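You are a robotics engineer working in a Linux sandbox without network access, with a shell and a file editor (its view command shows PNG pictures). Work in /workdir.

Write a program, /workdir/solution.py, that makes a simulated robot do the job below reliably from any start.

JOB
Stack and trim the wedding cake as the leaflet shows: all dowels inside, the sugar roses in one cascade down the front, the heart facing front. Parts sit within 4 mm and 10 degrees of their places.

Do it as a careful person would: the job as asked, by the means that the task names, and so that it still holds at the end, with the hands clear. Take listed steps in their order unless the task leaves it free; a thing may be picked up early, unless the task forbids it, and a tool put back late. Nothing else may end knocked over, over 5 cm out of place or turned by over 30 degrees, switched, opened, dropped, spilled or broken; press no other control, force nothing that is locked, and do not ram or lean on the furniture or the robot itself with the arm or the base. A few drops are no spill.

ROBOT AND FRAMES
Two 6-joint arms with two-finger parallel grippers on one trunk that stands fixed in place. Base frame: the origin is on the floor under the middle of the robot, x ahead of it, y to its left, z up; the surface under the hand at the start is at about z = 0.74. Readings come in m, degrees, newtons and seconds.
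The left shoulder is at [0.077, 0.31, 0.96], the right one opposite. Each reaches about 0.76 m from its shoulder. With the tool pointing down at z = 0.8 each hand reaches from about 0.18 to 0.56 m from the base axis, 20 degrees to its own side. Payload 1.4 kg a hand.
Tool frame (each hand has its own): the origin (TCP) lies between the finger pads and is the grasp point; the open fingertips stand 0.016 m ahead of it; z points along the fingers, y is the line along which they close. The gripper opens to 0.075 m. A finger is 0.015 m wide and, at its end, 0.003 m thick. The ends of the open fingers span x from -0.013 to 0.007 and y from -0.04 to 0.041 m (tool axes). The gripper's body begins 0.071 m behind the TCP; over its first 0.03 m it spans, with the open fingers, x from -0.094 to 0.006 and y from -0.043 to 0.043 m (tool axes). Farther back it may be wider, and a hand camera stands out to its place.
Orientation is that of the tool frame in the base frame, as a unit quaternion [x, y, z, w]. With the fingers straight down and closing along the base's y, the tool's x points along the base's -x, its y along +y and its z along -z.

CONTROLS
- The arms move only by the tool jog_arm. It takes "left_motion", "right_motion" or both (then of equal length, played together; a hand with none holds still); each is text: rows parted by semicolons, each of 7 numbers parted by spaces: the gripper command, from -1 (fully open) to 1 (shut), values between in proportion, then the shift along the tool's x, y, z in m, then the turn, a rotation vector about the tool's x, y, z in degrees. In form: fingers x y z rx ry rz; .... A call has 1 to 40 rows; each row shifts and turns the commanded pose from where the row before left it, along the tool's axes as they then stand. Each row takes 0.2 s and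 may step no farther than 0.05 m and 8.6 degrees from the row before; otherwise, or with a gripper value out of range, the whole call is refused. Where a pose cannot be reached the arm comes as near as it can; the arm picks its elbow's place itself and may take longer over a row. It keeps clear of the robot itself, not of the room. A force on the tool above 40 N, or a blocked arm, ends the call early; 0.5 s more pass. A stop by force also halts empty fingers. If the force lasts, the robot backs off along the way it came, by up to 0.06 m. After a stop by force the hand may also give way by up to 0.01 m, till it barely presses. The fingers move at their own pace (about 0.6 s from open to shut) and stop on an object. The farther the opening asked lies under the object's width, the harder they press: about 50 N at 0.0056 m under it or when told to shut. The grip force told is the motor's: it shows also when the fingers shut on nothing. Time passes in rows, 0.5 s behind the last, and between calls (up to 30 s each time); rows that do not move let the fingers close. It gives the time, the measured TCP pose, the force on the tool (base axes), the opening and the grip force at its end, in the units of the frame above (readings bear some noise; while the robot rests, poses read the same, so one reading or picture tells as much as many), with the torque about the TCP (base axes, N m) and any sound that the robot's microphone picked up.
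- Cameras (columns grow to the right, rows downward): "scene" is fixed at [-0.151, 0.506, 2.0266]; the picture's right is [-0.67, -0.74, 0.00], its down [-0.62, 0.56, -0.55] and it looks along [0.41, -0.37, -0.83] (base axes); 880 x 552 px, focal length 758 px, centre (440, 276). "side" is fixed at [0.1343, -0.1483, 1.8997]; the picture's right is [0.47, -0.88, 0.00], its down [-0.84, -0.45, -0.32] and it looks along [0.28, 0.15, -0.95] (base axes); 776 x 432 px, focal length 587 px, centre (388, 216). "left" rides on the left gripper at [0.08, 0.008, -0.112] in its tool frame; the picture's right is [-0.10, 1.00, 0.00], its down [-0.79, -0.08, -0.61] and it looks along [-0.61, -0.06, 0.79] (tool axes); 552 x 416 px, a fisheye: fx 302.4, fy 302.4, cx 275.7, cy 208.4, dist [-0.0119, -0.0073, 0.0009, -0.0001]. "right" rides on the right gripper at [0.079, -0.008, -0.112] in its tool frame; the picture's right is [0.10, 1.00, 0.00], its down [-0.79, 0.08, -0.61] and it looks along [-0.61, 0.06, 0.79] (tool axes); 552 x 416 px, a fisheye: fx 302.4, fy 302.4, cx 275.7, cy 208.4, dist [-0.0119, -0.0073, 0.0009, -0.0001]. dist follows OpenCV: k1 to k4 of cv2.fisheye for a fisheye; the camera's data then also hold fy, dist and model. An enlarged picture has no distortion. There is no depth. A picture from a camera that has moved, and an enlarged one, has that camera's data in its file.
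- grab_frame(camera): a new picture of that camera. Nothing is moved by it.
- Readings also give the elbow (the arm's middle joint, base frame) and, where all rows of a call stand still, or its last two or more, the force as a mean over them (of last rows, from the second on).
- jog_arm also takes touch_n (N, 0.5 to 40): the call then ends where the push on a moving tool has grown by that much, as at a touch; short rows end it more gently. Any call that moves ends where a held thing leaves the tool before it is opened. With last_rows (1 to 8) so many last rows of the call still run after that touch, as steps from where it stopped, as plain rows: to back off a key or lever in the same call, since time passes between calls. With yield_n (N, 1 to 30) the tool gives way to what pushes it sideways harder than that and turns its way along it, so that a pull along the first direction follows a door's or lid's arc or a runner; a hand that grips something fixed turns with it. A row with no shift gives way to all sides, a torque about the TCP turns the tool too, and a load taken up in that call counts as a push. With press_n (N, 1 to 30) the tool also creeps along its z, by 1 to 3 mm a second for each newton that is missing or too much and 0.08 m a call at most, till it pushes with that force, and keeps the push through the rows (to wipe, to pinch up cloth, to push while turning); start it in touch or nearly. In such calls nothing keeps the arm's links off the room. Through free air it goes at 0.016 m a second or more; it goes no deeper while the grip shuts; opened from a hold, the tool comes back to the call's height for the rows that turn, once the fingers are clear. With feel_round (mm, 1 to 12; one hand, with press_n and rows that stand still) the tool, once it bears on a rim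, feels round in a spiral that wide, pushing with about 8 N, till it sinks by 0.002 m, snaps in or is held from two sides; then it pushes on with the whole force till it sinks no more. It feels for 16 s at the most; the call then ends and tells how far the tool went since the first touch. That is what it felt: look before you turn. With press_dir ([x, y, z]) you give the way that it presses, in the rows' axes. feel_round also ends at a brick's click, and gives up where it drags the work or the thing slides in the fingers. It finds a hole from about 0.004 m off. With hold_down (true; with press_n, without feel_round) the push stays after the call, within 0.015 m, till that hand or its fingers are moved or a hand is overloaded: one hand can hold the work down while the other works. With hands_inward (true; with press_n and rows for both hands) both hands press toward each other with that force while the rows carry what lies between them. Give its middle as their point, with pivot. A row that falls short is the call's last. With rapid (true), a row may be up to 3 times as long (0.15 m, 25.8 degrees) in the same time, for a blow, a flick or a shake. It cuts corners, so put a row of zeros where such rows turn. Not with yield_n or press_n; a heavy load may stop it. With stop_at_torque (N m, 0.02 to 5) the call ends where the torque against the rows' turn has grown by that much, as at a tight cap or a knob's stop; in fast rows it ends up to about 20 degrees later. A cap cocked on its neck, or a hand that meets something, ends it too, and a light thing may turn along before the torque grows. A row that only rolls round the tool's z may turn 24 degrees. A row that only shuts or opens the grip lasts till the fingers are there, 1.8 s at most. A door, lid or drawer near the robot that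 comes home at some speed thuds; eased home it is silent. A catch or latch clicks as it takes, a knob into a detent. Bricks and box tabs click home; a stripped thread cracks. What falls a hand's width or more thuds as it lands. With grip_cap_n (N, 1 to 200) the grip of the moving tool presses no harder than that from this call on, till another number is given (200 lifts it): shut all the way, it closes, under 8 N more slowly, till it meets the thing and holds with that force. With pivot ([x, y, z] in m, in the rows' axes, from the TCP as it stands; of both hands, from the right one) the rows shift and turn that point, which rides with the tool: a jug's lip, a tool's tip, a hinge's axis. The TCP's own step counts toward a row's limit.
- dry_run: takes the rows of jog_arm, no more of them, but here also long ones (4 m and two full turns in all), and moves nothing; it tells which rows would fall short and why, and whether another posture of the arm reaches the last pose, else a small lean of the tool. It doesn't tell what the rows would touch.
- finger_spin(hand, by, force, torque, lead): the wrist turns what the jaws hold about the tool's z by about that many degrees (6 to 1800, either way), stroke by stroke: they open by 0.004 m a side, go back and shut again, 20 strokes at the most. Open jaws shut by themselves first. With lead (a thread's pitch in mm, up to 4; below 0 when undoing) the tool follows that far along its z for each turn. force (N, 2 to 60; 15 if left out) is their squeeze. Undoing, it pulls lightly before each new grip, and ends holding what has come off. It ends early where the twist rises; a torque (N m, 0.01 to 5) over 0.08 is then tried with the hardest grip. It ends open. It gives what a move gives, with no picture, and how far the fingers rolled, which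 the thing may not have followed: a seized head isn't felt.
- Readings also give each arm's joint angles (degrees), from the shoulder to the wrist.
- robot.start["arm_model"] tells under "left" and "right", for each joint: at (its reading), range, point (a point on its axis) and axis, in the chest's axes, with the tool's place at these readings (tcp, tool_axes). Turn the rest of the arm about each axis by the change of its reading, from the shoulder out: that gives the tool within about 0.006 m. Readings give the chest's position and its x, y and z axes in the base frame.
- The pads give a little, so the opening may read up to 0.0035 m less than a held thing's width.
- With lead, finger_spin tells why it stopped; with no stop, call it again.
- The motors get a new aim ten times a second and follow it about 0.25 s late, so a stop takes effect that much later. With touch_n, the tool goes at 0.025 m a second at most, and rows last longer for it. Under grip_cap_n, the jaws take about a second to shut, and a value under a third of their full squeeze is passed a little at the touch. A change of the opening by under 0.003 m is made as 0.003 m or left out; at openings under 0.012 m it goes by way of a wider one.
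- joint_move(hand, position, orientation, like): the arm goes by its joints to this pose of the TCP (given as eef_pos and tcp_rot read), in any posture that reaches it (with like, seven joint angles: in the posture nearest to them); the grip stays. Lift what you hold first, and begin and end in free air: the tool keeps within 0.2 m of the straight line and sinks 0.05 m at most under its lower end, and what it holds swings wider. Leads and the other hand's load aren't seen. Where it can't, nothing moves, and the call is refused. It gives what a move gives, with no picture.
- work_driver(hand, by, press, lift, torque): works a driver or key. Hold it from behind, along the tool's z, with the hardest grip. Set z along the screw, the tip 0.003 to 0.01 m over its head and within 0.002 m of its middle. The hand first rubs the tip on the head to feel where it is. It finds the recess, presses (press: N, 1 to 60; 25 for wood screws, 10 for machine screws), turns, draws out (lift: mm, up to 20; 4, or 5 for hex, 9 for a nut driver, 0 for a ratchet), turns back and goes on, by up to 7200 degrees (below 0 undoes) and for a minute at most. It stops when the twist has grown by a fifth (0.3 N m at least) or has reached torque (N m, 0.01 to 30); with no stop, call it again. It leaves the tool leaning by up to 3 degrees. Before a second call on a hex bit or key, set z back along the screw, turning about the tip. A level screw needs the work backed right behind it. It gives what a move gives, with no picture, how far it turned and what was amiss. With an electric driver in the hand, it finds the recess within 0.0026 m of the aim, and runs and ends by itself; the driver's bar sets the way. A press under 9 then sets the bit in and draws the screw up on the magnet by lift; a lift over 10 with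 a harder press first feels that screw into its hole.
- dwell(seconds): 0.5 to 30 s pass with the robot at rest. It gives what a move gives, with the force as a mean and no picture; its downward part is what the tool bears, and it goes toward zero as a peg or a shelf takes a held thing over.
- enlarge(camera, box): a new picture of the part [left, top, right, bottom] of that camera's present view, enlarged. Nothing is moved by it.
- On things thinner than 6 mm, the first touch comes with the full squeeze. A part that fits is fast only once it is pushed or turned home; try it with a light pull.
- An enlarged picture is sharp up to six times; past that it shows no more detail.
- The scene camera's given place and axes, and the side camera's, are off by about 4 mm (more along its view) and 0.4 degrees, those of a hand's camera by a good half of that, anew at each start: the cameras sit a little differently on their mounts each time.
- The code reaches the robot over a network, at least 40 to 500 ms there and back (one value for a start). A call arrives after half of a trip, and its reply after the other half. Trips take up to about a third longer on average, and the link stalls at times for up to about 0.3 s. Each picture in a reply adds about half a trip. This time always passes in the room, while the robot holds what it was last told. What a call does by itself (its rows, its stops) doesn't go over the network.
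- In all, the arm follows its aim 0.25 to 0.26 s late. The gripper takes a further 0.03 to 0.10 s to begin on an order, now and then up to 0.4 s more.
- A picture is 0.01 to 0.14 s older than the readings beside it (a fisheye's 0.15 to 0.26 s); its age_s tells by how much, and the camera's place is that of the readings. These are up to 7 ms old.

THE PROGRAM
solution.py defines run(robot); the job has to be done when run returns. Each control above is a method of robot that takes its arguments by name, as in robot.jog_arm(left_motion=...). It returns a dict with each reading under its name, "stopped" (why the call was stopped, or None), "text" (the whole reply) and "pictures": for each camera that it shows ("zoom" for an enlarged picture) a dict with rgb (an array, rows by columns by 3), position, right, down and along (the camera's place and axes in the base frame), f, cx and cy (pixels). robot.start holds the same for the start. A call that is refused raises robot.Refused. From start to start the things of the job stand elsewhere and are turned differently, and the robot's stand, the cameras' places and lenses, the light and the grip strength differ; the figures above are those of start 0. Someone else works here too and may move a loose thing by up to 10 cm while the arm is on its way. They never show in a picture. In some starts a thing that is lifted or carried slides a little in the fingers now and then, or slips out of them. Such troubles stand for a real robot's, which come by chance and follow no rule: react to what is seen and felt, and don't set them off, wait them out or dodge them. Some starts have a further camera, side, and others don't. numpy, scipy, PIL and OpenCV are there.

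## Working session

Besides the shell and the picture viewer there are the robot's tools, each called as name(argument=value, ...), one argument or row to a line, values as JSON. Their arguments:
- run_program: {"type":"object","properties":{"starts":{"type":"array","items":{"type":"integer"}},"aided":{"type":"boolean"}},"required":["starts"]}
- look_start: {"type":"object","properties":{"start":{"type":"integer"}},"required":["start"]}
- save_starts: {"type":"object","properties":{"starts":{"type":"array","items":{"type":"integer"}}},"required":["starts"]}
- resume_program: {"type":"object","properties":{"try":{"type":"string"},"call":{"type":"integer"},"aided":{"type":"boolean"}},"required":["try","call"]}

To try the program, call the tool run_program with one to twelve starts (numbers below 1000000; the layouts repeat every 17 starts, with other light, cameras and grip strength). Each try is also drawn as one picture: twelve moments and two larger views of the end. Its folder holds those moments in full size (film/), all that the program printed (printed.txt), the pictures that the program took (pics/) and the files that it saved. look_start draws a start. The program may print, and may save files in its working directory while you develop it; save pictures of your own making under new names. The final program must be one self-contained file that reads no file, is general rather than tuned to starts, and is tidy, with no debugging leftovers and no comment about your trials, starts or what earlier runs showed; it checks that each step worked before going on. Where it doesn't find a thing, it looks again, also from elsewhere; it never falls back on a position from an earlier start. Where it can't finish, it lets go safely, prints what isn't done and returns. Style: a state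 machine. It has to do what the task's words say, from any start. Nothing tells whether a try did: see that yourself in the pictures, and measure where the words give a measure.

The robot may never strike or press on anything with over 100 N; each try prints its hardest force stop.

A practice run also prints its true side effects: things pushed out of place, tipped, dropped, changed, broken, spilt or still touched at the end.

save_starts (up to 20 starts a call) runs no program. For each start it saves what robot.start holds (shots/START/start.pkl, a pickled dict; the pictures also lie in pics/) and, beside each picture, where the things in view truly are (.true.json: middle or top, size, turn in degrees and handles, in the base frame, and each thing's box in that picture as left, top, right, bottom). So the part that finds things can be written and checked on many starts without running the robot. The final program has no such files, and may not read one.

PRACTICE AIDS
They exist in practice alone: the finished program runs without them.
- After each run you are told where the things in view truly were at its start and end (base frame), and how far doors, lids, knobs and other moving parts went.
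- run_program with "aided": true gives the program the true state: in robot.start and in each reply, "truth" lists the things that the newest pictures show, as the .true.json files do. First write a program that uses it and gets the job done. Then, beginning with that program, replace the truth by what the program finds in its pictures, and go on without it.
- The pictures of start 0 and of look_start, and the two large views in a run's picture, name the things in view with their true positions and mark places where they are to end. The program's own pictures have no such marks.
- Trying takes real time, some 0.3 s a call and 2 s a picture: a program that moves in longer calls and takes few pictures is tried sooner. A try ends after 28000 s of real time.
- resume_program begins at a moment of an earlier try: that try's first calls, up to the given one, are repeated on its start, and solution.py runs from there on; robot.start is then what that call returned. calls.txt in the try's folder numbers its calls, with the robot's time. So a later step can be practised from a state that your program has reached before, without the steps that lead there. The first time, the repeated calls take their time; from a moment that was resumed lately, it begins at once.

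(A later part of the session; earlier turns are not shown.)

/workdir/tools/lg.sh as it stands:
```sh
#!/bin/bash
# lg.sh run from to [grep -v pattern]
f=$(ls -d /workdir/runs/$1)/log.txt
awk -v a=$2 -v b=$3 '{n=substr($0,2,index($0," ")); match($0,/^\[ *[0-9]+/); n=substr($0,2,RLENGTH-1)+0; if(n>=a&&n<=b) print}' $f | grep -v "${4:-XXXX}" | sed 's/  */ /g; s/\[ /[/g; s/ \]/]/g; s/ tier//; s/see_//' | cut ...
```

```bash
cd /workdir && cat src/g_arm.py src/h_plan.py
```

```text
# ----------------------------------------------------------------------------------------------
# The arms: kinematics, the shape of the hand, cameras and motion
# ----------------------------------------------------------------------------------------------
SHOULDER_OUT, UPPER_ARM, FOREARM, WRIST = 0.02, 0.26404, 0.25225, 0.0738
WRIST_TO_TCP = np.array([0.044, 0.0, 0.1664])
JOINT_LOW = np.array([-145, -86, 8, -73, -86, -116])
JOINT_HIGH = np.array([145, 116, 159, 100, 86, 116])
JOINT_GIVE = np.array([0.7, 0.7, 0.7, 3.0, 3.0, 3.0])    # degrees per newton metre
SWING_BACKLASH = 0.11
WIDE_OPEN = 0.075


class Trouble(Exception):
    """A step did not work."""


def hand_pose(position, heading, lean):
    """Fingers that point down, leaning forward along the heading, and close along a level line."""
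    return upright(position, heading) @ pose(axes=turned([0, 180 - lean, 0]))


def heading_and_lean(tool):
    heading = np.degrees(np.arctan2(-tool[0, 1], tool[1, 1]))
    return heading, np.degrees(np.arctan2(tool[:3, 2] @ polar(1, heading), -tool[2, 2]))


def joints_of(root, tools):
    """Swing, lift, elbow bend, wrist pitch, wrist yaw and roll for one or many tool poses."""
    across, along = tools[..., :3, 0], tools[..., :3, 2]
    wrist = tools[..., :3, 3] - tools[..., :3, :3] @ WRIST_TO_TCP - root
    swing = np.arctan2(wrist[..., 1], wrist[..., 0])
    out = polar(1, np.degrees(swing))
    yaw = np.arcsin((along * np.cross(UP, out)).sum(-1))
    slope = np.arctan2((along * out).sum(-1), along[..., 2]) % (2 * np.pi)
    level = np.cos(slope)[..., None] * out - np.sin(slope)[..., None] * UP
    roll = np.arctan2((across * np.cross(along, level)).sum(-1), (across * level).sum(-1))
    ahead = length(wrist[..., :2]) - SHOULDER_OUT - WRIST * np.sin(slope)
    above = wrist[..., 2] - WRIST * np.cos(slope)
    bend = np.arccos(np.clip((ahead ** 2 + above ** 2 - UPPER_ARM ** 2 - FOREARM ** 2) / (2 * UPPER_ARM * FOREARM), -1, 1))
    lift = np.arctan2(ahead, above) - np.arctan2(FOREARM * np.sin(bend), UPPER_ARM + FOREARM * np.cos(bend))
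    return np.degrees(np.stack([swing, lift, bend, slope - lift - bend, yaw, roll], -1))


def links_of(root, joints):
    """The frames at the elbow, at the wrist's two joints and at the TCP."""
    swing, lift, bend, pitch, yaw, roll = joints
    frames = [upright(root, swing) @ pose([SHOULDER_OUT, 0, 0])]
    for angle, link in ((lift, UPPER_ARM), (bend, FOREARM), (pitch, WRIST)):
        frames.append(frames[-1] @ pose(axes=turned([0, angle, 0])) @ pose(link * UP))
    return [*frames[1:], frames[-1] @ pose(axes=turned([-yaw, 0, 0]) @ turned(roll * UP)) @ pose(WRIST_TO_TCP)]


def tool_of(root, joints):
    return links_of(root, joints)[-1]


def sag(root, joints, weight):
    """The angles by which a weight in the fingers pulls the joints back."""
    levers = np.array([tool_of(root, joints + step)[2, 3] for step in np.degrees(1e-4) * np.eye(6)]) - tool_of(root, joints)[2, 3]
    return JOINT_GIVE * weight * levers / 1e-4


def between(start, end, shift, turn):
    """Poses from after the start up to the end, no farther apart than the given shift and turn."""
    way, twist = end[:3, 3] - start[:3, 3], turn_of(start[:3, :3].T @ end[:3, :3])
    count = int(max(length(way) / shift, length(twist) / turn)) + 1
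    return [pose(start[:3, 3] + share * way, start[:3, :3] @ turned(share * twist)) for share in np.arange(1, count + 1) / count]


def gripper_model(opening):
    """The gripper as its own camera sees it."""
    tip = [(5.3, 0.2, 16), (5.3, 3.2, 16), (-6.7, 0.2, 16), (-6.7, 2, 16)]
    waist = [(6, 0.2, -10), (6, 7, -10), (-32, 1.5, -10), (-32, 5, -10)]
    root = [(6, 22.7, -48), (6, 1, -62), (6, 26.5, -62), (-90, 8, -62), (-90, 9, -62)]
    fingers = [Solid((MM * np.array(piece) + [0, opening / 2, 0]) * [1, side, 1])
               for side in (-1, 1) for piece in (tip + waist, waist + root)]
    return Model([*fingers, Solid(boxed([(110, 110, -62), (110, 110, -100)]) - [0.044, 0, 0], 0)])


def gripper_balls(opening):
    """Balls (x, y, z, radius) that stand for the fingers, the gripper's body, its camera and the wrist."""
    finger = MM * np.array([(x, y, z, 0) for z, near, far, thick in
                            ((16, 6, -6, 3), (5, 6, -16, 5), (-8, 6, -27, 7), (-22, 6, -40, 12), (-36, 6, -53, 18), (-48, 6, -68, 24), (-58, 6, -93, 27))
                            for x, y in ((near, 0), (near, thick), (far, 0), (far, 2 + thick / 3))])
    body = [(x, y, -80, 18) for x in (-78, -44, -10) for y in (-32, 0, 32)]
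    body += [(82, 0, -114, 28), (50, 0, -122, 15), (20, 0, -128, 15), (-44, 0, -120, 42), (-44, 0, -170, 48), (-44, 0, -220, 52)]
    return np.vstack([(finger + [0, opening / 2, 0, 0]) * [1, side, 1, 1] for side in (-1, 1)] + [MM * np.array(body)])


class Camera:
    """A camera that is fixed in the room."""

    pose = np.eye(4)
    slack = (0.004, 0.5)

    def __init__(self, robot, name):
        self.robot, self.name = robot, name
        self.lens = View(robot.start["pictures"][name])

    def look(self, at=None, radius=None):
        """A new picture, enlarged around a point if one is given."""
        if at is None:
            view = View(self.robot.grab_frame(camera=self.name)["pictures"][self.name])
        else:
            local, size = carry(inverse(self.pose), at), self.lens.size
            half = np.clip(self.lens.f * radius / length(local - self.lens.eye), 40, size.min() / 2 - 1)
            middle = np.clip(self.lens.project(local), half, size - half)
            box = [int(edge) for edge in (*(middle - half), *(middle + half))]
            view = View(self.robot.enlarge(camera=self.name, box=box)["pictures"]["zoom"])
        view.eye, view.axes = self.lens.eye, self.lens.axes
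        view.move(self.pose)
        return view


class Arm(Camera):
    """An arm with its gripper and camera.

    The readings are off by some degrees and millimetres. What the camera tells about that is kept
    as a correction, so that `pose` and all goals are true poses in the base frame.
    """

    slack = (0.015, 3.0)

    def __init__(self, robot, name):
        super().__init__(robot, name)
        self.root = np.add(robot.start["chest position"], [*robot.start["arm_model"][name]["point"][0][:2], 0])
        self.shift, self.twist = np.zeros(3), np.eye(3)
        self.parts, self.grip, self.load = [], -1.0, 0.0
        self.swing = None
        self.lead = np.outer([-1, 1], [0.3, 1.0, 0.6, 0.5, 0.42, 0.3])
        self.take(robot.start)
        self.command = self.motors
        self.lens.move(inverse(self.reading))

    def take(self, reply):
        axes = Rotation.from_quat(reply[self.name + "_tcp_rot"]).as_matrix()
        self.motors = pose(reply[self.name + "_eef_pos"], axes)
        swing = joints_of(self.root, self.motors)[0]
        self.swing = swing if self.swing is None else np.clip(self.swing, swing - SWING_BACKLASH, swing + SWING_BACKLASH)
        self.reading = upright(self.root, self.swing - swing) @ pose(-self.root) @ self.motors
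        self.opening = reply[self.name + "_grip_width"]

    @property
    def pose(self):
        return pose(self.reading[:3, 3] + self.shift, self.reading[:3, :3] @ self.twist)

    def as_read(self, tool):
        return pose(tool[:3, 3] - self.shift, tool[:3, :3] @ self.twist.T)

    def correct(self, matrix):
        true = matrix @ self.pose
        self.shift, self.twist = true[:3, 3] - self.reading[:3, 3], self.reading[:3, :3].T @ true[:3, :3]

    def calibrate(self):
        """Finds the camera's true place on the hand from the fingers in its picture."""
        view = self.look()
        view.move(inverse(self.pose))
        fingers, quality = fit(view, gripper_model(self.opening), np.eye(4), (0.002,) * 3 + (0.25,) * 3, 0.006)
        if quality > 0.45:
            self.lens.move(inverse(fingers))
        return quality > 0.45

    def gripper(self):
        return gripper_model(self.opening).moved(self.pose)

    def balls(self):
        """The hand and what it holds, in the tool's frame."""
        corners = [point for part in self.parts for solid in part.whole().moved(part.offset).solids
                   for point in solid.points[::1 + len(solid.points) // 24]]
        return np.vstack([gripper_balls(self.opening), *([*corner, 0] for corner in corners)])

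    def bulk(self, tool=None):
        """The room that the hand and the forearm take up."""
        tool = self.pose if tool is None else tool
        around, balls = unit(np.array(list(itertools.product((-1, 0, 1), repeat=3)))), gripper_balls(self.opening)
        forearm = [frame[:3, 3] + 0.04 * around for frame in links_of(self.root, joints_of(self.root, tool))[:2]]
        return Model([Solid(carry(tool, balls[:, None, :3] + balls[:, None, 3:] * around)), Solid(forearm)])

    def rows(self, commands):
        """The text of a motion from the present commanded pose through these."""
        changes = [inverse(before) @ after for before, after in zip([self.command, *commands], commands)]
        rows = [" ".join(f"{value:.6f}" for value in (self.grip, *change[:3, 3], *turn_of(change[:3, :3]))) for change in changes]
        return {self.name + "_motion": "; ".join(rows)}

    def can_go(self, *goals):
        """Asks the robot whether the arm would get through the goals without meeting the trunk or the other arm."""
        return "fall short" not in self.robot.dry_run(**self.rows([self.as_read(goal) for goal in goals]))["text"]

    def jog(self, commands, **options):
        """Sends the commanded poses as rows. Returns why the call was stopped, if it was."""
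        steps = [step for before, after in zip([self.command, *commands], commands) for step in between(before, after, 0.048, 8.3)]
        for first in range(0, len(steps), 40):
            reply = self.robot.jog_arm(**self.rows(steps[first:first + 40]), **options)
            self.take(reply)
            if reply["stopped"] or "commanded pose is now" in reply["text"] or "out of reach" in reply["text"]:
                self.command = self.motors
                return reply["stopped"] or "fell short"
            self.command = steps[first:first + 40][-1]
        return None

    def go(self, *goals, pace=0.03, free=True):
        """Moves in straight lines through the goals, by at most `pace` metres a row.

        Each joint trails its command by an angle that depends on the load and on the way it turns. The
        commands lead by that angle, which is learnt from the moves that end in free air.
        """
        path = [self.reading]
        for goal in goals:
            path += between(path[-1], self.as_read(goal), pace, 200 * pace)
        angles = joints_of(self.root, np.array(path))
        lead, anchor, way, commands = self.trail(), angles[0], np.zeros(6, int), []
        for before, after in zip(angles, angles[1:]):
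            turning = abs(after - anchor) > 0.05
            way, anchor = np.where(turning, np.sign(after - anchor), way).astype(int), np.where(turning, after, anchor)
            lead = np.where(turning, self.lead[(way + 1) // 2, range(6)], np.clip(lead, *self.lead))
            commands += [joints + lead + sag(self.root, joints, self.load) for joints in ([after] if commands else [before, after])]
        commands += commands[-1:] * (4 if pace > 0.012 else 2)    # so that even the next picture shows the arm at rest
        stopped = self.jog([tool_of(self.root, np.clip(joints, JOINT_LOW, JOINT_HIGH)) for joints in commands])
        if free and not stopped:
            self.learn(way, abs(angles[-1] - angles[0]).max() > 4)
        return stopped

    def trail(self):
        now = joints_of(self.root, self.reading)
        return joints_of(self.root, self.command) - now - sag(self.root, now, self.load)

    def learn(self, way, far):
        trail = self.trail()
        for joint in np.flatnonzero(way):
            side = (way[joint] + 1) // 2
            error = trail[joint] - self.lead[side, joint]
            self.lead[side, joint] += 0.7 * error
            self.lead[1 - side, joint] += 0.4 * error * far
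            play = np.clip(self.lead[1, joint] - self.lead[0, joint], 0.3, 3.5)
            self.lead[1 - side, joint] = self.lead[side, joint] - way[joint] * play

    def open(self, opening):
        self.grip = float(np.clip(1 - 2 * opening / WIDE_OPEN, -1, 1))
        self.jog([self.command])

    def close(self, force):
        self.grip = 1.0
        self.jog([self.command], grip_cap_n=force)

    def hold(self, part, offset):
        """Notes that the fingers have taken the part."""
        part.put(offset, self)
        self.load, part.squash = part.weight, self.opening / PEG_DIAGONAL if part.weight else 1.0

    def release(self, offset, carrier=None):
        """Notes that the part has left the fingers, and where it is now (None: unknown)."""
        self.load, self.parts[0].squash = 0.0, 1.0
        self.parts[0].put(offset, carrier)

    def wait(self, seconds):
        self.take(self.robot.dwell(seconds=seconds))


# ----------------------------------------------------------------------------------------------
# Planning: how to hold a part, and which way to go
# ----------------------------------------------------------------------------------------------
def gaps(obstacles, tools, balls, far=0.1):
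    """For each tool pose, the least distance of the balls from the obstacles and the table."""
    centres = np.einsum("...ij,nj->...ni", tools[..., :3, :3], balls[:, :3]) + tools[..., None, :3, 3]
    return (np.minimum(obstacles.clearance(centres, far), centres[..., 2] - TABLE) - balls[:, 3]).min(-1)


def eyes_of(arm, tools):
    return tools[..., :3, :3] @ arm.lens.eye + tools[..., :3, 3]


def strain(arm, tools):
    """A cost for each tool pose that grows as the joints near their limits."""
    joints = joints_of(arm.root, tools)
    room = np.minimum(joints - JOINT_LOW - [0, 0, 5, 0, 0, 0], JOINT_HIGH - joints).min(-1)
    return np.where(room > 3, 4 * ramp(room, 28, 0) ** 2 + (abs(joints[..., 5]) / 100) ** 2, np.inf)


def pose_costs(arm, obstacles, tools, opening):
    """Strain and nearness to the obstacles, for tool poses whose last axis runs along one short move."""
    cost = strain(arm, tools).max(-1)
    possible = np.isfinite(cost)
    gap = gaps(obstacles, tools[possible], gripper_balls(opening)).min(-1, initial=1)
    cost[possible] += np.where(gap > 0.002, 4 * ramp(gap, 0.016, 0) ** 2, np.inf)
    return cost


def shade(obstacles, point, eyes):
    """From 0 to 1: how much the obstacles stand between each eye and a point on a surface."""
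    sight = point + unit(eyes - point)[..., None, :] * np.arange(0.024, 0.14, 0.005)[:, None]
    return ramp(obstacles.clearance(sight).min(-1), 0.005, 0)


Plan = namedtuple("Plan", "cost arm part slot grasp spin")
LEANS = np.arange(16, 73, 4)


def plan_move(world, arm, part, slot):
    """The best way for this arm to hold the part, and the turn about its own axis with which it lands in the slot."""
    hold, obstacles = part.hold, world.obstacles(part)
    headings = np.array(hold.headings)
    grasps = np.array([[hand_pose(polar(-hold.short, heading, hold.height), heading, lean) for heading in headings] for lean in LEANS])
    pick = pose_costs(arm, obstacles, np.stack([raised(part.pose @ grasps, height) for height in (0, 0.03)], -3), hold.opening)
    tools = np.stack([raised(slot.pose @ grasps, height) for height in (slot.let_go, slot.depth, slot.depth + 0.01)], -3)
    place = pose_costs(arm, obstacles, tools, hold.width + 0.01)
    if slot.is_hole:
        place += 3 * shade(obstacles, slot.mouth, eyes_of(arm, tools[:, :, 1]))
    if slot.host is not None:
        place += 8 * ramp(LEANS, 52, 68)[:, None]    # the hand's camera would not see the cake
    spins = headings - headings[:, None]
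    total = (pick + world.whim(pick.shape))[:, :, None] + (place + world.whim(place.shape))[:, None] + (((LEANS - hold.lean) / 18) ** 2)[:, None, None]
    total = np.where(spins % part.period == 0, total, np.inf)
    lean, start, end = np.unravel_index(total.argmin(), total.shape)
    return Plan(total.min(), arm, part, slot, grasps[lean, start], spins[start, end])


def best_move(world, arms, parts, slot):
    return min((plan_move(world, arm, part, slot) for arm in arms for part in parts), key=lambda plan: plan.cost)


def free_spots(world, part):
    """Upright poses on the table for the part, place by place, beginning where it is."""
    obstacles = world.obstacles(part)
    grid = np.array([(x, y, TABLE + 0.015) for x in np.arange(0.26, 0.69, 0.07) for y in np.arange(-0.42, 0.43, 0.07)])
    grid = grid[obstacles.clearance(grid, 0.2) > length(part.footprint[0][:, :2]).max() + 0.045]
    for x, y, _ in [part.place, *grid[np.argsort(length(grid - part.place))]]:
        yield [Slot(part.name, None, upright([x, y, TABLE + part.rise], yaw)) for yaw in range(0, part.period, 15)]


def plan_detour(world, arms, part, slot, stops, limit):
    """The first leg of a way by a stop from which the part can be taken up better, or None.

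    stops: groups of slots, the most welcome first. The search ends when a way costs less than half the limit.
    """
    home, best = (part.offset, part.carrier), None
    for extra, group in enumerate(stops):
        for stop in group:
            part.put(stop.seat, stop.host)
            onward = best_move(world, arms, [part], slot).cost + 0.12 * extra
            part.put(*home)
            if onward < limit:
                first = best_move(world, arms, [part], stop)
                if onward + first.cost < limit:
                    best, limit = first, onward + first.cost
        if best is not None and limit < 1 + 0.2 * extra:
            break
    return best


def plan_posts(world, arm, slot, holder, tool):
    """Poses, the best first, from which this arm's camera sees the slot from the side while the other hand works there."""
    options = [(heading, distance, *slant) for heading in ANY_HEADING for distance in (0.24, 0.27, 0.3, 0.33, 0.36, 0.4)
               for slant in ((35, 32), (45, 23), (52, 20))]
    headings, distances, leans, slopes = np.array(options).T
    eyes = slot.mouth + polar(-distances, headings, distances * np.tan(np.radians(slopes)))
    tools = np.array([hand_pose(eye, heading, lean) @ pose(-arm.lens.eye) for eye, heading, lean in zip(eyes, headings, leans)])
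    heading, obstacles, balls = heading_and_lean(tool)[0], world.obstacles(), gripper_balls(WIDE_OPEN)
    aside = wrap(heading - headings) * np.sign(arm.root[1])
    cost = strain(arm, tools) + ((aside - 85) / 25) ** 2 + 8 * abs(distances - 0.3) + ((leans - 43) / 12) ** 2 + world.whim(len(tools))
    tools, eyes, cost = (values[cost < 15] for values in (tools, eyes, cost))
    hand = holder.bulk() + holder.bulk(tool) + holder.bulk(pose(polar(-0.05, heading, 0.04)) @ tool)
    cost += 8 * shade(obstacles, slot.mouth + 0.002 * UP, eyes) + 20 * ramp(gaps(obstacles, tools, balls), 0.045, 0.01)
    cost += 8 * ramp(gaps(hand, tools, balls, 0.14), 0.07, 0.0)
    note('post', np.sort(cost)[:4], np.array(heading_and_lean(tools[cost.argmin()])))
    return tools[np.argsort(cost)[:15]]


def within_reach(arm, tool):
    """The tool pose, drawn in toward the shoulder as far as the arm needs."""
    inward = unit((arm.root - tool[:3, 3]) * [1, 1, 0])
    options = np.array([pose(distance * inward) @ tool for distance in np.arange(0, 0.25, 0.01)])
    return options[np.argmax(joints_of(arm.root, options)[:, 2] > 38)]


def plan_standoff(arm, goal, obstacles, target):
    """A pose near the goal with the target in view, and with room for the error of an arm that has not yet seen where it is."""
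    shifts = np.array([polar(aside, heading, up) for aside in (0, 0.02, 0.04, 0.07) for heading in range(0, 360, 45) for up in (0, 0.02, 0.04)])
    tools = np.array([pose(shift) @ goal for shift in shifts])
    off_centre = np.degrees(np.arccos(unit(target - eyes_of(arm, tools)) @ goal[:3, :3] @ arm.lens.axes[2]))
    cost = np.minimum(strain(arm, tools), 20) / 2 + 10 * ramp(gaps(obstacles, tools, arm.balls()), 0.026, 0) + 25 * length(shifts)
    return tools[np.argmin(cost + 6 * ramp(off_centre, 29, 44))]


def plan_retreat(arm, obstacles):
    """A short straight way out from between the things, within the plane of the fingers."""
    heading = heading_and_lean(arm.pose)[0]
    ways = [polar(-np.cos(slope), heading, np.sin(slope)) for slope in np.radians([60, 90, 35, 10])]
    tools = np.array([[pose(distance * way) @ arm.pose for distance in (0.02, 0.04, 0.06)] for way in ways])
    cost = np.minimum(strain(arm, tools).max(1), 20) + 5 * ramp(gaps(obstacles, tools, arm.balls()), 0.02, -0.005).sum(1)
    return tools[cost.argmin(), -1]


def plan_route(arm, goal, obstacles, lowest=0.0):
    """Via poses that bring the hand and what it holds to the goal with the most room for the least detour."""
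    start, balls = arm.pose, arm.balls()
    ends = gaps(obstacles, np.array([start, goal]), balls)
    angles = np.array([heading_and_lean(start), heading_and_lean(goal)])
    routes = [[goal]] if abs(angles[1, 0] - angles[0, 0]) < 90 and not lowest else []
    for height in max(start[2, 3], goal[2, 3], lowest) + np.array([0, 0.03, 0.06, 0.1, 0.14, 0.19, 0.25]):
        for bulge in (0, 0.08):
            vias = []
            for share in np.linspace(0, 1, 5):
                place = start[:3, 3] + share * (goal[:3, 3] - start[:3, 3])
                place = [place[0] - bulge * (0 < share < 1), place[1], height]
                vias.append(within_reach(arm, hand_pose(place, *(angles[0] + share * (angles[1] - angles[0])))))
            routes.append([*vias, goal])

    def cost(route):
        path = np.array([step for a, b in zip([start, *route], route) for step in between(a, b, 0.015, 5)])
        away = [length(path[:, :3, 3] - end[:3, 3]) for end in (start, goal)]
        wanted = np.minimum(0.04, np.minimum(ends[0] + 0.4 * away[0], ends[1] + 0.4 * away[1]) - 0.002)
        joints = joints_of(arm.root, path)
        beyond = np.maximum(JOINT_LOW + 3 - joints, joints - JOINT_HIGH + 3).clip(0).max()
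        lack = (wanted - gaps(obstacles, path, balls)).clip(0).max()
        return 60 * lack + 0.1 * beyond + length(np.diff(path[:, :3, 3], axis=0)).sum()

    return min(routes, key=cost)
```

```bash
cd /workdir && cat tools/dent.py tools/rp.py tools/dev.py tools/sm.py x/e6.py tools/ed.py
```

```text
"""residual squash of tiers along both diagonals, from the pictures taken after they were set"""
exec(open('/workdir/tools/rp.py').read())
for run in sorted(sum((glob.glob('/workdir/runs/'+a) for a in sys.argv[1:]),[])):
    L=open(run+'/log.txt').read().split('\n'); kind=None; W=[]; cur=[]; out=run[-12:]
    for l in L:
        if '] plan ' in l:
            k=l.split('] plan ')[1].split()[0]
            if cur: W.append(cur)
            if k!=kind: W=[]
            kind=k; cur=[]
        if kind in('medium','small'):
            m=re.search(r'close \w+ w ([\d.]+)',l)
            if m: cur.append(float(m.group(1))); nclose=len(cur)
            m=re.search(r'  go .* w ([\d.]+)',l)
            if m and cur and float(m.group(1))<16: cur.append(float(m.group(1)))
            if 'heights' in l and float(re.search(r'best (\S+)',l).group(1))>.5:
                n=int(l[1:4]); job=at(run.split('/')[-1],n); part,slot=job.part,job.slot; cam=job.other(job.arm)
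                view=cam.look(slot.mouth,max(.06,1.7*part.radius)); cake=job.world.large
                view.move(cake.pose@inverse(fit(job.watch.screened(view,cake),cake.whole(),cake.pose,(.002,)*3+(.3,)*3,.004)[0]))
                D=upright((0,0,0),45)
                def place(v): return [nudged(slot.pose,v)@D@np.diag([1+v[6],1+v[7],1,1])@inverse(D)]
                v,q=adjust([(view.behind([a.gripper() for a in job.arms]),part.model)],place,(.0007,.0007,.0005,.3,.3,2,.03,.03),.006)
                out+=' | %s '%kind[:3]+' '.join('%.1f/%.1f'%(w[0],min(w)) for w in W+[cur])+' n%d: %+.3f %+.3f q%.2f'%(nclose,v[6],v[7],q[0])
    print(out)
"""offline replay: job state at a checkpoint, arm readings and pictures of later calls"""
import os,sys,glob,json,re,pickle,types,cv2,numpy as np
os.makedirs('/tmp/rp',exist_ok=True); os.chdir('/tmp/rp'); sys.path.insert(0,'/workdir/tools')
exec(''.join(open(f).read() for f in sorted(glob.glob('/workdir/src/*.py')))+open('/workdir/tools/dev.py').read())
from ov import pic_files; from mont import mont
_LOG=sys.stdout if os.environ.get('V') else _LOG; print=_print
_ST['robot0']=types.SimpleNamespace(start=pickle.load(open(glob.glob('/workdir/shots/*/start.pkl')[0],'rb')))
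def reply_of(run,n):
    last=None
    for l in open(run+'/texts.txt'):
        k=int(l.split()[0])
        if k>n: break
        if 'eef_pos' in l: last=l
    return {k:json.loads(v) for k,v in re.findall(r'(\w+_(?:eef_pos|tcp_rot|grip_width)): (\[[^\]]*\]|[\d.]+)',last)}
def picture(run,n):
    f=pic_files(run)[n]; d=json.load(open(f[:-4]+'.json')); d['rgb']=cv2.imread(f)[:,:,::-1]; return d
class Fake:
    def __init__(s,run,ns): s.run,s.ns=run,list(ns); s.Refused=KeyError
    def grab_frame(s,camera): n=s.ns.pop(0); _ST['n']=n; return {'pictures':{camera:picture(s.run,n)}}
    def enlarge(s,camera,box): n=s.ns.pop(0); _ST['n']=n; return {'pictures':{'zoom':picture(s.run,n)}}
def at(run,n,pics=None):
    """the job as it was just before picture n (from the last snapshot or checkpoint before it)"""
    run=glob.glob('/workdir/runs/'+run)[0]; k=max(int(os.path.basename(f)[:-4]) for f in glob.glob(run+'/ck/*.pkl') if int(os.path.basename(f)[:-4])<n)
    _ST['robot']=Fake(run,pics or range(n,n+9)); name,job=restore(run+'/ck/%d.pkl'%k); r=reply_of(run,n)
    if k<n-1:
        for a in job.arms: a.take(r)
    return job
def draw(view,models,size=None):
    im=view.colours[:,:,::-1].clip(0,255).astype(np.uint8).copy(); k=(size or im.shape[1])/im.shape[1]; im=cv2.resize(im,None,fx=k,fy=k,interpolation=cv2.INTER_CUBIC)
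    for m,c in zip(models,[(0,0,255),(0,200,0),(255,0,255)]):
        u=view.project(m.edges(view.eye,6*length(view.eye-m.solids[0].middle)/view.f/k)[0])
        for p in u[view.shows(u)]: cv2.circle(im,tuple(np.round(((p+.5)*k-.5)*16).astype(int)),9,c,-1,cv2.LINE_AA,4)
    return im[::-1,::-1].copy()
# ---- development logging (not part of the final program)
import os, pickle, time as _time
np.set_printoptions(precision=1, suppress=True, linewidth=220)
_TXT=open('texts.txt','w'); _LOG=open('log.txt','w'); _ST={'t':0,'n':0,'pic':0,'robot':None}; _MOVES=[]
def note(*a): print('[%3d %5.0f]'%(_ST['n'],_ST['t']),*a,file=_LOG,flush=True)
class _Robot:
    def __init__(s,r): s._r=r; s.start=r.start; s.Refused=r.Refused
    def __getattr__(s,k):
        f=getattr(s._r,k)
        def g(**kw):
            o=f(**kw); _ST['n']+=1; _ST['t']=o.get('time',_ST['t'])
            if k not in('enlarge','grab_frame'): print(_ST['n'],k,repr(o.get('stopped')),o.get('text','').replace('\n',' // '),file=_TXT,flush=True)
            if o.get('stopped'): note('STOP',o['stopped'][:110])
            for w in ('thud','click','crack'):
                if w in o.get('text',''): note('SOUND',[l for l in o['text'].split('\n') if w in l])
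            if 'truth' in o: _ST['truth']=o['truth']
            if k in('jog_arm','dwell'): _ST['last']=o
            return o
        return g
_fit=fit; _adjust=adjust; _FITS={}
def adjust(sights,place,spread,reach):
    v,Q=_adjust(sights,place,spread,reach)
    for (view,model),T,q in zip(sights,place(v),Q):
        eye=carry(inverse(T),view.eye); X=model.edges(eye,5*length(eye-model.solids[0].middle)/view.f)[0]
        if len(X):
            u=view.project(carry(T,X)); _FITS.setdefault(getattr(view,'n',0),[]).append((q,u[view.shows(u)].astype(np.float16),len(sights)))
    return v,Q
def fit(view,model,guess,spread,reach):
    T,q=_fit(view,model,guess,spread,reach)
    _ST['fit']=(q,(T[:3,3]-guess[:3,3])*1000,turn_of(unit(T[:3,:3].T).T@unit(guess[:3,:3].T))); return T,q
_seek=seek
def seek(view,model,guesses,spread,rounds=2):
    T,q=_seek(view,model,guesses,spread,rounds); guess=guesses[0]
    _ST['fit']=(q,(T[:3,3]-guess[:3,3])*1000,turn_of(unit(T[:3,:3].T).T@unit(guess[:3,:3].T))); return T,q
_bt=best_turn
def best_turn(view,thing,placed,slack):
    T,q=_bt(view,thing,placed,slack); _ST['fit']=(q,*_ST['fit'][1:]); return T,q
_look=Camera.look
def _l(c,*a):
    v=_look(c,*a); v.n=_ST['n']; return v
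Camera.look=_l
def _wrap(cls,name,fmt,static=False):
    f=getattr(cls,name)
    def g(*a,**k):
        try: r=f(*a,**k)
        except Trouble as e: note(name,'TROUBLE',e,*(_F() if name!='see_together' else [_ST['both'][0]*10])); raise
        m=fmt(r,*a,**k)
        if m is not None: note(name,*m)
        return r
    setattr(cls,name,staticmethod(g) if static else g)
_F=lambda:('q %.2f'%_ST['fit'][0],_ST['fit'][1],_ST['fit'][2])
_wrap(Watch,'locate',lambda r,s,a,t:(a.name,t.name,*_F(),'at',t.place*1000,'%.1f'%yaw_of(t.pose),'corr',a.shift*1000,turn_of(a.twist)))
_wrap(Watch,'search',lambda r,s,c,v,t,*a:(c.name,t.name,(t.place*1000,round(yaw_of(t.pose))) if r else None,'q %.2f'%_ST.get('fit',[0])[0]))
_wrap(Watch,'register',lambda r,s,a,t:(a.name,t.name,*_F()))
_wrap(Watch,'see_together',lambda r,s,h,w,p,*k:('q',(_ST['both'][0]*100).astype(int),'sq %.3f'%p.squash,'off',(inverse(p.offset)[:3,3])*1000,'lean %.1f'%(180-tilt_of(p.offset)),'H',turn_of(_ST['both'][1][0][:3,:3])))
_wrap(Arm,'close',lambda r,a,f:(a.name,'w %.1f'%(a.opening*1000),_ST['last'][a.name+'_finger_force']))
_go=Arm.go
def _g(a,*goals,**k):
    q0=joints_of(a.root,a.reading); r=_go(a,*goals,**k); e=inverse(goals[-1])@a.pose
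    _MOVES.append((a.name,_ST['n'],q0,joints_of(a.root,a.as_read(goals[-1])),joints_of(a.root,a.command),joints_of(a.root,a.reading),[p.name for p in a.parts],k.get('free',True),r,a.load,a.root))
    note('  go',a.name,len(goals),goals[-1][:3,3]*1000,np.array(heading_and_lean(goals[-1])),'err',(a.pose[:3,3]-goals[-1][:3,3])*1000,'%.1f'%length(turn_of(e[:3,:3])),'w %.1f'%(a.opening*1000),*(['F',np.array(_ST['last'][a.name+'_force'])] if not k.get('free',True) else [])); return r
Arm.go=_g
import sys,types,glob
_M=types.ModuleType('sol'); sys.modules['sol']=_M
for _c in (View,Solid,Model,Thing,Slot,World,Camera,Arm,Watch,Job,Hold,Plan): _c.__module__='sol'; setattr(_M,_c.__name__,_c)
View.__getstate__=lambda s:{**s.__dict__,'colours':None,'hidden':None}
View.__copy__=lambda s:(lambda v:(v.__dict__.update(s.__dict__),v)[1])(View.__new__(View))
class _P(pickle.Pickler):
    def persistent_id(s,o): return 'robot' if isinstance(o,_Robot) else None
class _U(pickle.Unpickler):
    def persistent_load(s,i): return _ST['robot']
os.makedirs('ck',exist_ok=True)
def _state(name):
    f=getattr(Job,name)
    def g(job,*a):
        note('=====',name); _ST['job']=job
        with open('ck/%d.pkl'%_ST['n'],'wb') as o: _P(o).dump((name,job))
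        return f(job,*a)
    g.__name__=name; setattr(Job,name,g)
for _n in 'survey choose approach grip set_down carry align enter seat release check press recover finish give_up put_back pick_up'.split():
    if hasattr(Job,_n): _state(_n)
def _snap(name):
    f=getattr(Watch,name)
    def g(*a,**k):
        if _ST.get('job') and not os.path.exists('ck/%d.pkl'%_ST['n']):
            with open('ck/%d.pkl'%_ST['n'],'wb') as o: _P(o).dump((name,_ST['job']))
        return f(*a,**k)
    setattr(Watch,name,g)
for _n in ('locate','see_together','height_in'): _snap(_n)
def restore(path):
    name,job=_U(open(path,'rb')).load(); W=World(); _ST['n']=int(os.path.basename(path)[:-4])
    for old,new in zip(job.world.things,W.things):
        for k,v in new.__dict__.items():
            if k not in('carrier','offset','parts','name','pinkness','squash','done') or not hasattr(old,k): setattr(old,k,v)
    steps=job.world.leaflet_steps()[-len(job.todo):] if job.todo else []
    for old,new in zip(job.todo,steps): old.__dict__.update(new.__dict__)
    for k,v in W.__dict__.items():
        if not hasattr(job.world,k): setattr(job.world,k,v)
    for k,v in Job(_ST['robot0']).__dict__.items():
        if not hasattr(job,k): setattr(job,k,v)
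    job.robot=_ST['robot']
    return name,job
_print=print
def print(*a,**k):
    if 'file' not in k: note('PRINT',*a)
    _print(*a,**k)
_run=run
def run(robot):
    t0=_time.process_time(); R=_ST['robot']=_Robot(robot); _ST['robot0']=types.SimpleNamespace(start=pickle.load(open(glob.glob('/workdir/shots/*/start.pkl')[0],'rb')))
    try:
        if robot.start.get('time',0)>1:
            name,job=restore(open('/workdir/resume.txt').read().strip()); open('offset.txt','w').write(str(_ST['n']))
            if 'experiment' in globals(): experiment(job,R)
            else: job.run(getattr(job,name))
        else: _run(R)
    finally:
        note('cpu %.0f'%(_time.process_time()-t0)); pickle.dump(_FITS,open('fits.pkl','wb')); pickle.dump(_MOVES,open('moves.pkl','wb'))
"""sm.py run : one line per part"""
import sys,re,glob
for run in sorted(sum((glob.glob('/workdir/runs/'+a) for a in sys.argv[1:]),[])):
    print('#',run.split('/')[-1]); cur=None; out=[]
    def flush():
        if cur: print('%s %s %s n%d e%d q%s %s'%(cur['n'],cur['plan'],cur['last'],cur['miss'],cur['enter'],'/'.join(map(str,cur['q'])),' '.join(cur['x'])))
    for l in open(run+'/log.txt'):
        m=re.match(r'\[ *(\d+) +(\d+)\] *(.*)',l)
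        if not m: continue
        n,t,s=m.groups()
        if s.startswith('plan '):
            flush(); w=s.split(); cur=dict(n=n,plan=w[0 +1][:2]+w[2][:1]+('' if 'True' in s else '*')+' '+('L' if ' left' in s else 'R'),miss=0,enter=0,q=[99]*4,x=[],last='')
        if cur is None:
            if 'PRINT' in s: print(s)
            continue
        if s.startswith('miss '): cur['miss']+=1; cur['last']=re.sub(r' +',' ',s[5:]).replace('[ ','[').replace('tilt ','t').replace('yaw ','y')
        if s=='===== enter': cur['enter']+=1
        if s.startswith('see_together q'):
            q=list(map(int,re.search(r'\[([^\]]*)\]',s).group(1).split())); cur['q']=[min(a,b) for a,b in zip(cur['q'],q)]
        if s.startswith('SEEK'): cur['seek']=cur.get('seek',0)+1; cur['x']=[x for x in cur['x'] if not x.startswith('seek')]+['seek%d'%cur['seek']]
        if s.startswith('heights'): cur['x'].append('h'+'@'.join(re.search(r'best (\S+) at (\S+)',s).groups()))
        if s.startswith(('PRINT','SOUND','STOP')): cur['x'].append('<%s %s>'%(n,s[5:75].strip()))
    flush()
def run(robot):
    job=Job(robot); job.todo=[s for s in job.todo if 'tier' in s.kind]; job.run(job.prepare)
def sub(path, old, new, count=1):
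    path='/workdir/'+path; s=open(path).read(); assert old in s, (path, old[:70]); open(path,'w').write(s.replace(old,new,count))
def between(path, a, b, new):
    path='/workdir/'+path; s=open(path).read(); i=s.index(a); j=s.index(b,i) if b else len(s); open(path,'w').write(s[:i]+new+s[j:])
```

```bash
cd /workdir && time python tools/dent.py '036*' '037*' '039*' '041*' 2>&1 | tail -30; python tools/sm.py '041_start11[56]'
```

```text
036_start103 | med 16.7/13.9 n6: +0.000 -0.001 q0.93 | sma 15.6/13.3 n7: +0.002 -0.007 q0.89
036_start104 | med 16.1/13.4 n7: +0.001 -0.025 q0.98 | sma 13.9/13.4 n7: +0.001 +0.000 q0.95
036_start105 | med 16.2/13.9 16.2/13.7 n5: +0.001 -0.008 q0.98 | sma 15.3/13.7 n5: +0.001 -0.001 q0.94
036_start107 | med 16.0/13.8 n6: -0.005 +0.001 q0.97 | sma 16.1/13.7 n6: +0.002 -0.004 q0.95
036_start108 | med 16.7/13.9 n5: -0.002 +0.000 q0.95 | sma 14.6/13.6 n5: +0.001 -0.001 q0.94
036_start109 | med 16.6/13.9 16.4/13.9 n5: -0.004 -0.000 q0.96 | sma 14.7/13.7 n5: +0.003 -0.008 q0.95
037_start108 | med 16.3/13.9 n5: -0.002 +0.000 q0.94 | sma 15.6/13.6 n6: +0.000 -0.002 q0.94
037_start110 | med 16.0/13.8 n5: -0.000 -0.006 q0.96
037_start111 | med 16.6/13.7 15.8/13.7 n6: +0.002 -0.015 q0.96 | sma 15.1/13.7 n6: +0.001 -0.005 q0.96
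037_start112 | med 16.1/13.6 n6: -0.002 +0.000 q0.96 | sma 15.6/13.6 n6: +0.002 -0.002 q0.96
037_start113 | med 16.1/13.9 16.3/0.0 16.3/13.9 n5: +0.000 -0.005 q0.97 | sma 14.9/13.4 n6: +0.003 -0.014 q0.95
037_start114 | med 16.5/13.7 15.4/13.7 n6: +0.000 -0.013 q0.98 | sma 15.8/13.7 n6: +0.001 -0.003 q0.95
039_start110 | med 16.0/13.8 n5: +0.000 -0.003 q0.98 | sma 15.0/13.5 n6: +0.001 -0.005 q0.95
039_start113 | med 16.1/13.7 16.3/13.9 n5: -0.001 -0.005 q0.98 | sma 14.9/13.7 n5: +0.002 -0.006 q0.94
039_start115
039_start116 | med 16.2/13.6 n7: -0.008 +0.001 q0.96
039_start117 | med 16.0/13.6 n7: -0.021 +0.001 q0.96 | sma 15.2/14.0 n1: +0.005 +0.003 q0.90
039_start118 | med 16.0/13.8 16.3/14.0 n5: -0.002 -0.008 q0.97 | sma 14.0/13.5 n6: +0.002 -0.008 q0.95
041_start104
041_start115 | med 16.0/14.3 16.5/14.3 n6: -0.007 -0.002 q0.09 | sma 15.9/13.3 n1: +0.003 -0.038 q0.97
041_start116 | med 16.2/13.6 n7: -0.001 +0.024 q0.06
041_start117 | med 16.4/14.0 n6: +0.013 +0.018 q0.10
# 041_start115
11 met* R  n0 e0 q99/99/99/99 
40 met R [1.2 -0.5 -2.4] t1.8 y2.1 n4 e1 q82/92/54/89 seek1 h0.97@-0.2
84 smt R [-0.2 0.5 -1.2] t0.9 y-1.6 n24 e6 q77/93/78/89 seek1 <158 In step 'enter': the small tier does not go in.> h0.86@0.3 <186 The cake is finished.>
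# 041_start116
12 met L [-0.2 -0.1 -1.7] t0.3 y-0.3 n9 e1 q88/90/90/80 h0.96@-0.1
73 smt* R  n0 e0 q99/99/99/99 
99 smt R [-49.4 -53.5 28.2] t0.6 y0.9 n43 e6 q35/89/78/86 <169 In step 'align': the small tier is not seen over the cake.> <191 In step 'align': the small tier is not seen over the cake.> <267 In step 'align': the small tier is not seen over the cake.> <280 In step 'carry': the small tier is not seen over the cake.> <296 In step 'align': the small tier is not seen over the cake.> <309 In step 'carry': the small tier is not seen over the cake.> <322 In step 'carry': the small tier is not seen over the cake.> <329 Not done: small tier on the medium tier.>
real	0m5.087s
user	0m9.236s
sys	0m0.178s
```

```bash
cd /workdir && grep -n "small" runs/041_start116/log.txt | head -40 | cut -c1-200
```

```text
3:[  5     0] search scene small tier (array([ 760.1, -314.3,  796. ]), 100) q 0.97
72:[ 73    94] plan small tier False right 8.1 [-34.9  68. ] 90
76:[ 76   110] locate right small tier q 0.95 [-0.2  0.1  0. ] [-0.1 -0.2 11.9] at [ 759.8 -313.7  796. ] 100.2 corr [-3.9 -6.4 -4. ] [ 0.4  0.8 -0.8]
79:[ 79   113] register right small tier q 0.98 [0.3 0.3 0.1] [0.1 0.1 0. ]
81:[ 81   116] register right small tier q 0.91 [ 0.5 -0.   0. ] [0.2 0.3 0. ]
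84:[ 83   118] register right small tier q 0.92 [-0.2 -0.7 -0.3] [-0.1 -0.  -0.1]
87:[ 85   120] register right small tier q 0.92 [ 0.1 -0.5  0.2] [ 0.  -0.  -0.1]
90:[ 87   122] register right small tier q 0.93 [ 0.3 -0.1  1. ] [-0.  -0.1 -0.1]
93:[ 89   124] register right small tier q 0.91 [0.2 0.  0.1] [0.1 0.2 0. ]
96:[ 91   126] register right small tier q 0.93 [-0.7  0.1 -1.3] [-0.  -0.1 -0. ]
106:[ 99   144] locate right small tier q 0.95 [-0.  0. -0.] [-0.2  0.   6.7] at [ 680.7 -423.7  796. ] 46.8 corr [-4.2 -5.8 -5.8] [-0.2  1.2 -0.1]
108:[ 99   144] plan small tier True right 0.7 [ 1.8 44. ] 90
111:[101   147] locate right small tier q 0.95 [-0. -0.  0.] [0.1 0.  5.1] at [ 681.6 -423.7  796. ] 46.2 corr [-4.1 -5.9 -2.9] [-0.1  1.1 -0.2]
114:[104   152] register right small tier q 0.97 [0.3 0.3 0.4] [ 0.1 -0.1  0. ]
116:[106   154] register right small tier q 0.97 [0.  0.1 0.2] [ 0.1 -0.   0. ]
119:[108   156] register right small tier q 0.97 [-0.1 -0.2 -0.2] [ 0.   0.2 -0. ]
122:[110   158] register right small tier q 0.95 [-0.  -0.5  0.2] [-0.1  0.1 -0. ]
125:[112   160] register right small tier q 0.95 [0.1 0.  0.1] [ 0.  0. -0.]
181:[169   225] see_together TROUBLE the small tier is not seen over the cake [3.3 9.5 9.2 9.5]
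182:[169   225] PRINT In step 'align': the small tier is not seen over the cake.
205:[191   253] see_together TROUBLE the small tier is not seen over the cake [3.4 9.6 9.  9.4]
206:[191   253] PRINT In step 'align': the small tier is not seen over the cake.
291:[267   326] see_together TROUBLE the small tier is not seen over the cake [3.4 9.5 8.5 9.3]
292:[267   326] PRINT In step 'align': the small tier is not seen over the cake.
305:[280   348] see_together TROUBLE the small tier is not seen over the cake [3.2 9.8 9.1 9.5]
306:[280   348] PRINT In step 'carry': the small tier is not seen over the cake.
323:[296   372] see_together TROUBLE the small tier is not seen over the cake [3.4 9.4 8.8 9.4]
324:[296   372] PRINT In step 'align': the small tier is not seen over the cake.
337:[309   394] see_together TROUBLE the small tier is not seen over the cake [3.  9.7 9.2 9.5]
338:[309   394] PRINT In step 'carry': the small tier is not seen over the cake.
351:[322   416] see_together TROUBLE the small tier is not seen over the cake [2.4 9.5 9.4 9.7]
352:[322   416] PRINT In step 'carry': the small tier is not seen over the cake.
363:[329   441] PRINT Not done: small tier on the medium tier.
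```

```bash
cd /workdir && W=170 tools/lg.sh 041_start116 128 195 "xxxx"; python tools/ovm.py 3 520 041_start116:168,169,147,148,321,322
```

```text
[128 188] post [0. 0.2 0.3 0.4] [-40. 45.]
[130 193] go left 1 [315.7 42.1 1046.7] [-40. 45.] err [-1.4 -4.1 0.4] 0.6 w 74.6
[131 193] locate left large q 0.93 [0.9 1. -3.2] [-0.2 0.5 0.2] at [446.3 -54.5 850.] 0.3 corr [-6.5 -2.3 -0.8] [1.4 0.3 4.8]
[133 193] together q [73 92 91 95] sq 0.853 off [-0.5 0.6 18.8] lean 42.9 H [-0.2 -0.3 -1.7]
[133 193] miss [-17.3 -17.5 28.4] tilt 0.3 yaw -0.7
[134 198] go right 6 [445.7 -55. 1028.8] [45.2 42.9] err [-1.8 1.6 0.8] 0.4 w 14.2
[136 198] together q [38 96 89 94] sq 0.852 off [-0.4 0.7 18.8] lean 42.9 H [-0.2 -0.1 0.1]
[136 198] miss [-1.9 0.6 13.1] tilt 0.4 yaw -0.2
[136 198] ===== align
[137 200] go right 1 [446.1 -54.8 1020.8] [45.2 42.5] err [0.3 1.3 -3.] 0.2 w 14.2
[139 200] together q [43 95 91 94] sq 0.851 off [-0.3 0.7 18.8] lean 42.8 H [0. -0.2 0.1]
[139 200] miss [0.2 1.6 2.] tilt 0.4 yaw -0.0
[140 203] go right 1 [446.1 -54.6 1020.8] [45.3 42.4] err [-0.4 0.5 -1.8] 0.3 w 14.2
[142 203] together q [51 93 89 94] sq 0.853 off [-0.4 0.7 18.9] lean 42.8 H [0.1 0.1 0.1]
[142 203] miss [-1.2 0.6 2.2] tilt 0.7 yaw -0.1
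[143 205] go right 1 [446.4 -54.6 1020.9] [45.2 42.2] err [-0.1 -0.6 -2.8] 0.3 w 14.2
[145 205] together q [41 93 88 94] sq 0.852 off [-0.3 0.8 18.8] lean 42.9 H [-0.1 -0.1 0.]
[145 205] miss [-0.2 -1.1 1.5] tilt 0.9 yaw 0.1
[145 205] ===== enter
[146 207] go right 1 [446.5 -54.2 1012.9] [45.4 42.] err [3.7 2.9 4.4] 1.3 w 14.2 F [0.4 -0.5 2.5]
[148 207] together q [52 95 82 94] sq 0.853 off [-0.5 0.9 18.7] lean 46.2 H [-0. -0.1 0.1]
[148 207] miss [2.8 0.8 1.] tilt 2.9 yaw 0.0
[149 210] go right 1 [445.4 -55. 1024.7] [45.3 46.2] err [-1. -0.8 0.5] 0.3 w 14.2 F [0.5 1.2 -1.7]
[151 210] together q [45 95 89 93] sq 0.853 off [-0.7 1. 18.8] lean 46.7 H [0. 0.1 0.1]
[151 210] miss [-2. -1.3 6.8] tilt 0.7 yaw -0.3
[151 210] ===== align
[152 213] go right 1 [445.6 -54.3 1020.8] [45.4 46.1] err [-0.8 -1.1 -0.5] 0.2 w 14.2
[154 213] together q [42 96 89 94] sq 0.852 off [-0.6 0.9 18.7] lean 46.7 H [0.1 -0.1 0.]
[154 213] miss [-0.6 -0.9 4.2] tilt 0.6 yaw -0.3
[155 215] go right 1 [445.6 -54.3 1020.7] [45.5 46.2] err [1.2 0.6 -2.3] 0.4 w 14.2
[157 215] together q [38 92 88 94] sq 0.851 off [-0.7 0.9 18.7] lean 46.7 H [0.1 -0.1 0.1]
[157 215] miss [1. 0.1 1.7] tilt 0.8 yaw -0.4
[157 215] ===== enter
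[158 218] go right 1 [445.9 -54.2 1012.7] [45.6 45.9] err [1.1 0.7 6.1] 0.8 w 14.2 F [4.2 2.4 0.7]
[160 218] together q [39 90 90 92] sq 0.852 off [-0.7 1. 18.7] lean 47.6 H [0. 0. 0.1]
[160 218] miss [1.4 0.3 1.3] tilt 1.0 yaw -0.5
[161 220] go right 1 [445.9 -54. 1024.7] [45.7 46.7] err [-2.2 -0.7 -1.8] 0.3 w 14.2 F [0.4 -0.4 -4.]
[163 220] together q [38 96 92 93] sq 0.851 off [-0.8 1. 18.7] lean 47.8 H [0.2 0. -0.]
[163 220] miss [-2.8 -0.9 6.2] tilt 1.3 yaw -0.9
[163 220] ===== align
[164 222] go right 1 [446.2 -54. 1020.7] [45.7 46.5] err [-1.2 -0.8 2.4] 0.4 w 14.2
[166 222] together q [36 97 92 94] sq 0.851 off [-0.8 1. 18.7] lean 47.8 H [0.1 -0. 0.1]
[166 222] miss [-1.2 -0.2 7.1] tilt 0.9 yaw -1.0
[167 225] go right 1 [445.8 -54.2 1020.7] [45.7 47.] err [-0.6 -0.1 -1.7] 0.5 w 14.2
[169 225] together TROUBLE the small is not seen over the cake [3.3 9.5 9.2 9.5]
[169 225] PRINT In step 'align': the small is not seen over the cake.
[169 225] ===== recover
[170 227] go right 1 [445.2 -54.3 1036.7] [45.7 46.5] err [0.5 -0.8 -1.2] 0.3 w 14.2 F [-4.3 -1.7 -3.7]
[170 227] ===== carry
[171 232] go left 1 [270. 440. 1040.] [-25. 15.] err [0.3 -3.6 -1.3] 0.6 w 74.6
[172 235] go right 6 [417. -83.6 1041.7] [46.7 47.8] err [-1.8 2.2 -1.5] 0.2 w 14.2
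[173 235] locate right large q 0.94 [-2.7 1.1 2.2] [-0.4 0.1 0.3] at [446.3 -54.5 850.] 0.3 corr [-4. -8. -4.2] [0.4 0.7 -0.2]
[174 236] post [0.1 0.6 0.6 0.7] [-40. 45.]
[176 241] go left 1 [315.7 42.1 1046.7] [-40. 45.] err [2.6 -0.4 -0.6] 0.6 w 74.6
[177 241] locate left large q 0.97 [-0.1 -1.4 3.3] [-0.1 -0.2 0.3] at [446.3 -54.5 850.] 0.3 corr [-6.3 -2.4 -0.2] [1.6 0.4 4.9]
[179 241] together q [64 92 88 94] sq 0.853 off [-1. 1. 18.7] lean 47.8 H [-0.4 0.3 -0.5]
[179 241] miss [-28.2 -28.8 22.3] tilt 0.3 yaw -0.7
[180 246] go right 6 [445.3 -55.5 1028.7] [46.9 47.8] err [-0.7 -0.1 -0.6] 0.4 w 14.2
[182 246] together q [38 94 89 94] sq 0.852 off [-0.6 0.8 21.1] lean 48.0 H [-0.1 -0.1 0.5]
[182 246] miss [-2.3 1.7 9.1] tilt 0.3 yaw 0.2
[182 246] ===== align
[183 248] go right 1 [446. -55.1 1023.1] [47.3 47.8] err [0.3 0.2 -0.5] 0.5 w 14.2
[185 248] together q [40 96 89 92] sq 0.852 off [-0.7 0.9 21.3] lean 48.0 H [0.1 -0.1 0.1]
[185 248] miss [-0.7 0.9 4.2] tilt 0.7 yaw 0.0
[186 251] go right 1 [446.3 -55. 1023.3] [47.3 47.5] err [1.1 -1.5 -0.9] 0.2 w 14.2
[188 251] together q [35 95 88 94] sq 0.851 off [-0.6 0.9 21.3] lean 48.0 H [-0. -0.1 0.]
[188 251] miss [0.9 -1.8 3.2] tilt 0.8 yaw -0.3
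[189 253] go right 1 [446.4 -54.9 1023.3] [47.1 47.3] err [0.7 -2.4 1.5] 0.4 w 14.2
[191 253] together TROUBLE the small is not seen over the cake [3.4 9.6 9. 9.4]
[191 253] PRINT In step 'align': the small is not seen over the cake.
[191 253] ===== recover
[192 256] go right 1 [447.1 -57.2 1039.3] [46.9 47.] err [0.7 1.1 -0.3] 0.3 w 14.2 F [-4.2 -1.8 -4.6]
[192 256] ===== carry
[193 260] go left 1 [270. 440. 1040.] [-25. 15.] err [-1.1 1.3 3.2] 0.5 w 74.6
[194 263] go right 6 [417.2 -83.4 1044.3] [47.4 48.] err [-2.1 1.4 2.2] 0.4 w 14.2
[195 263] locate right large q 0.88 [-2.8 1. 2.3] [-0.4 0.3 0.1] at [446.3 -54.5 850.] 0.3 corr [-4.2 -7.6 -4.5] [0.5 0.7 -0.3]
```

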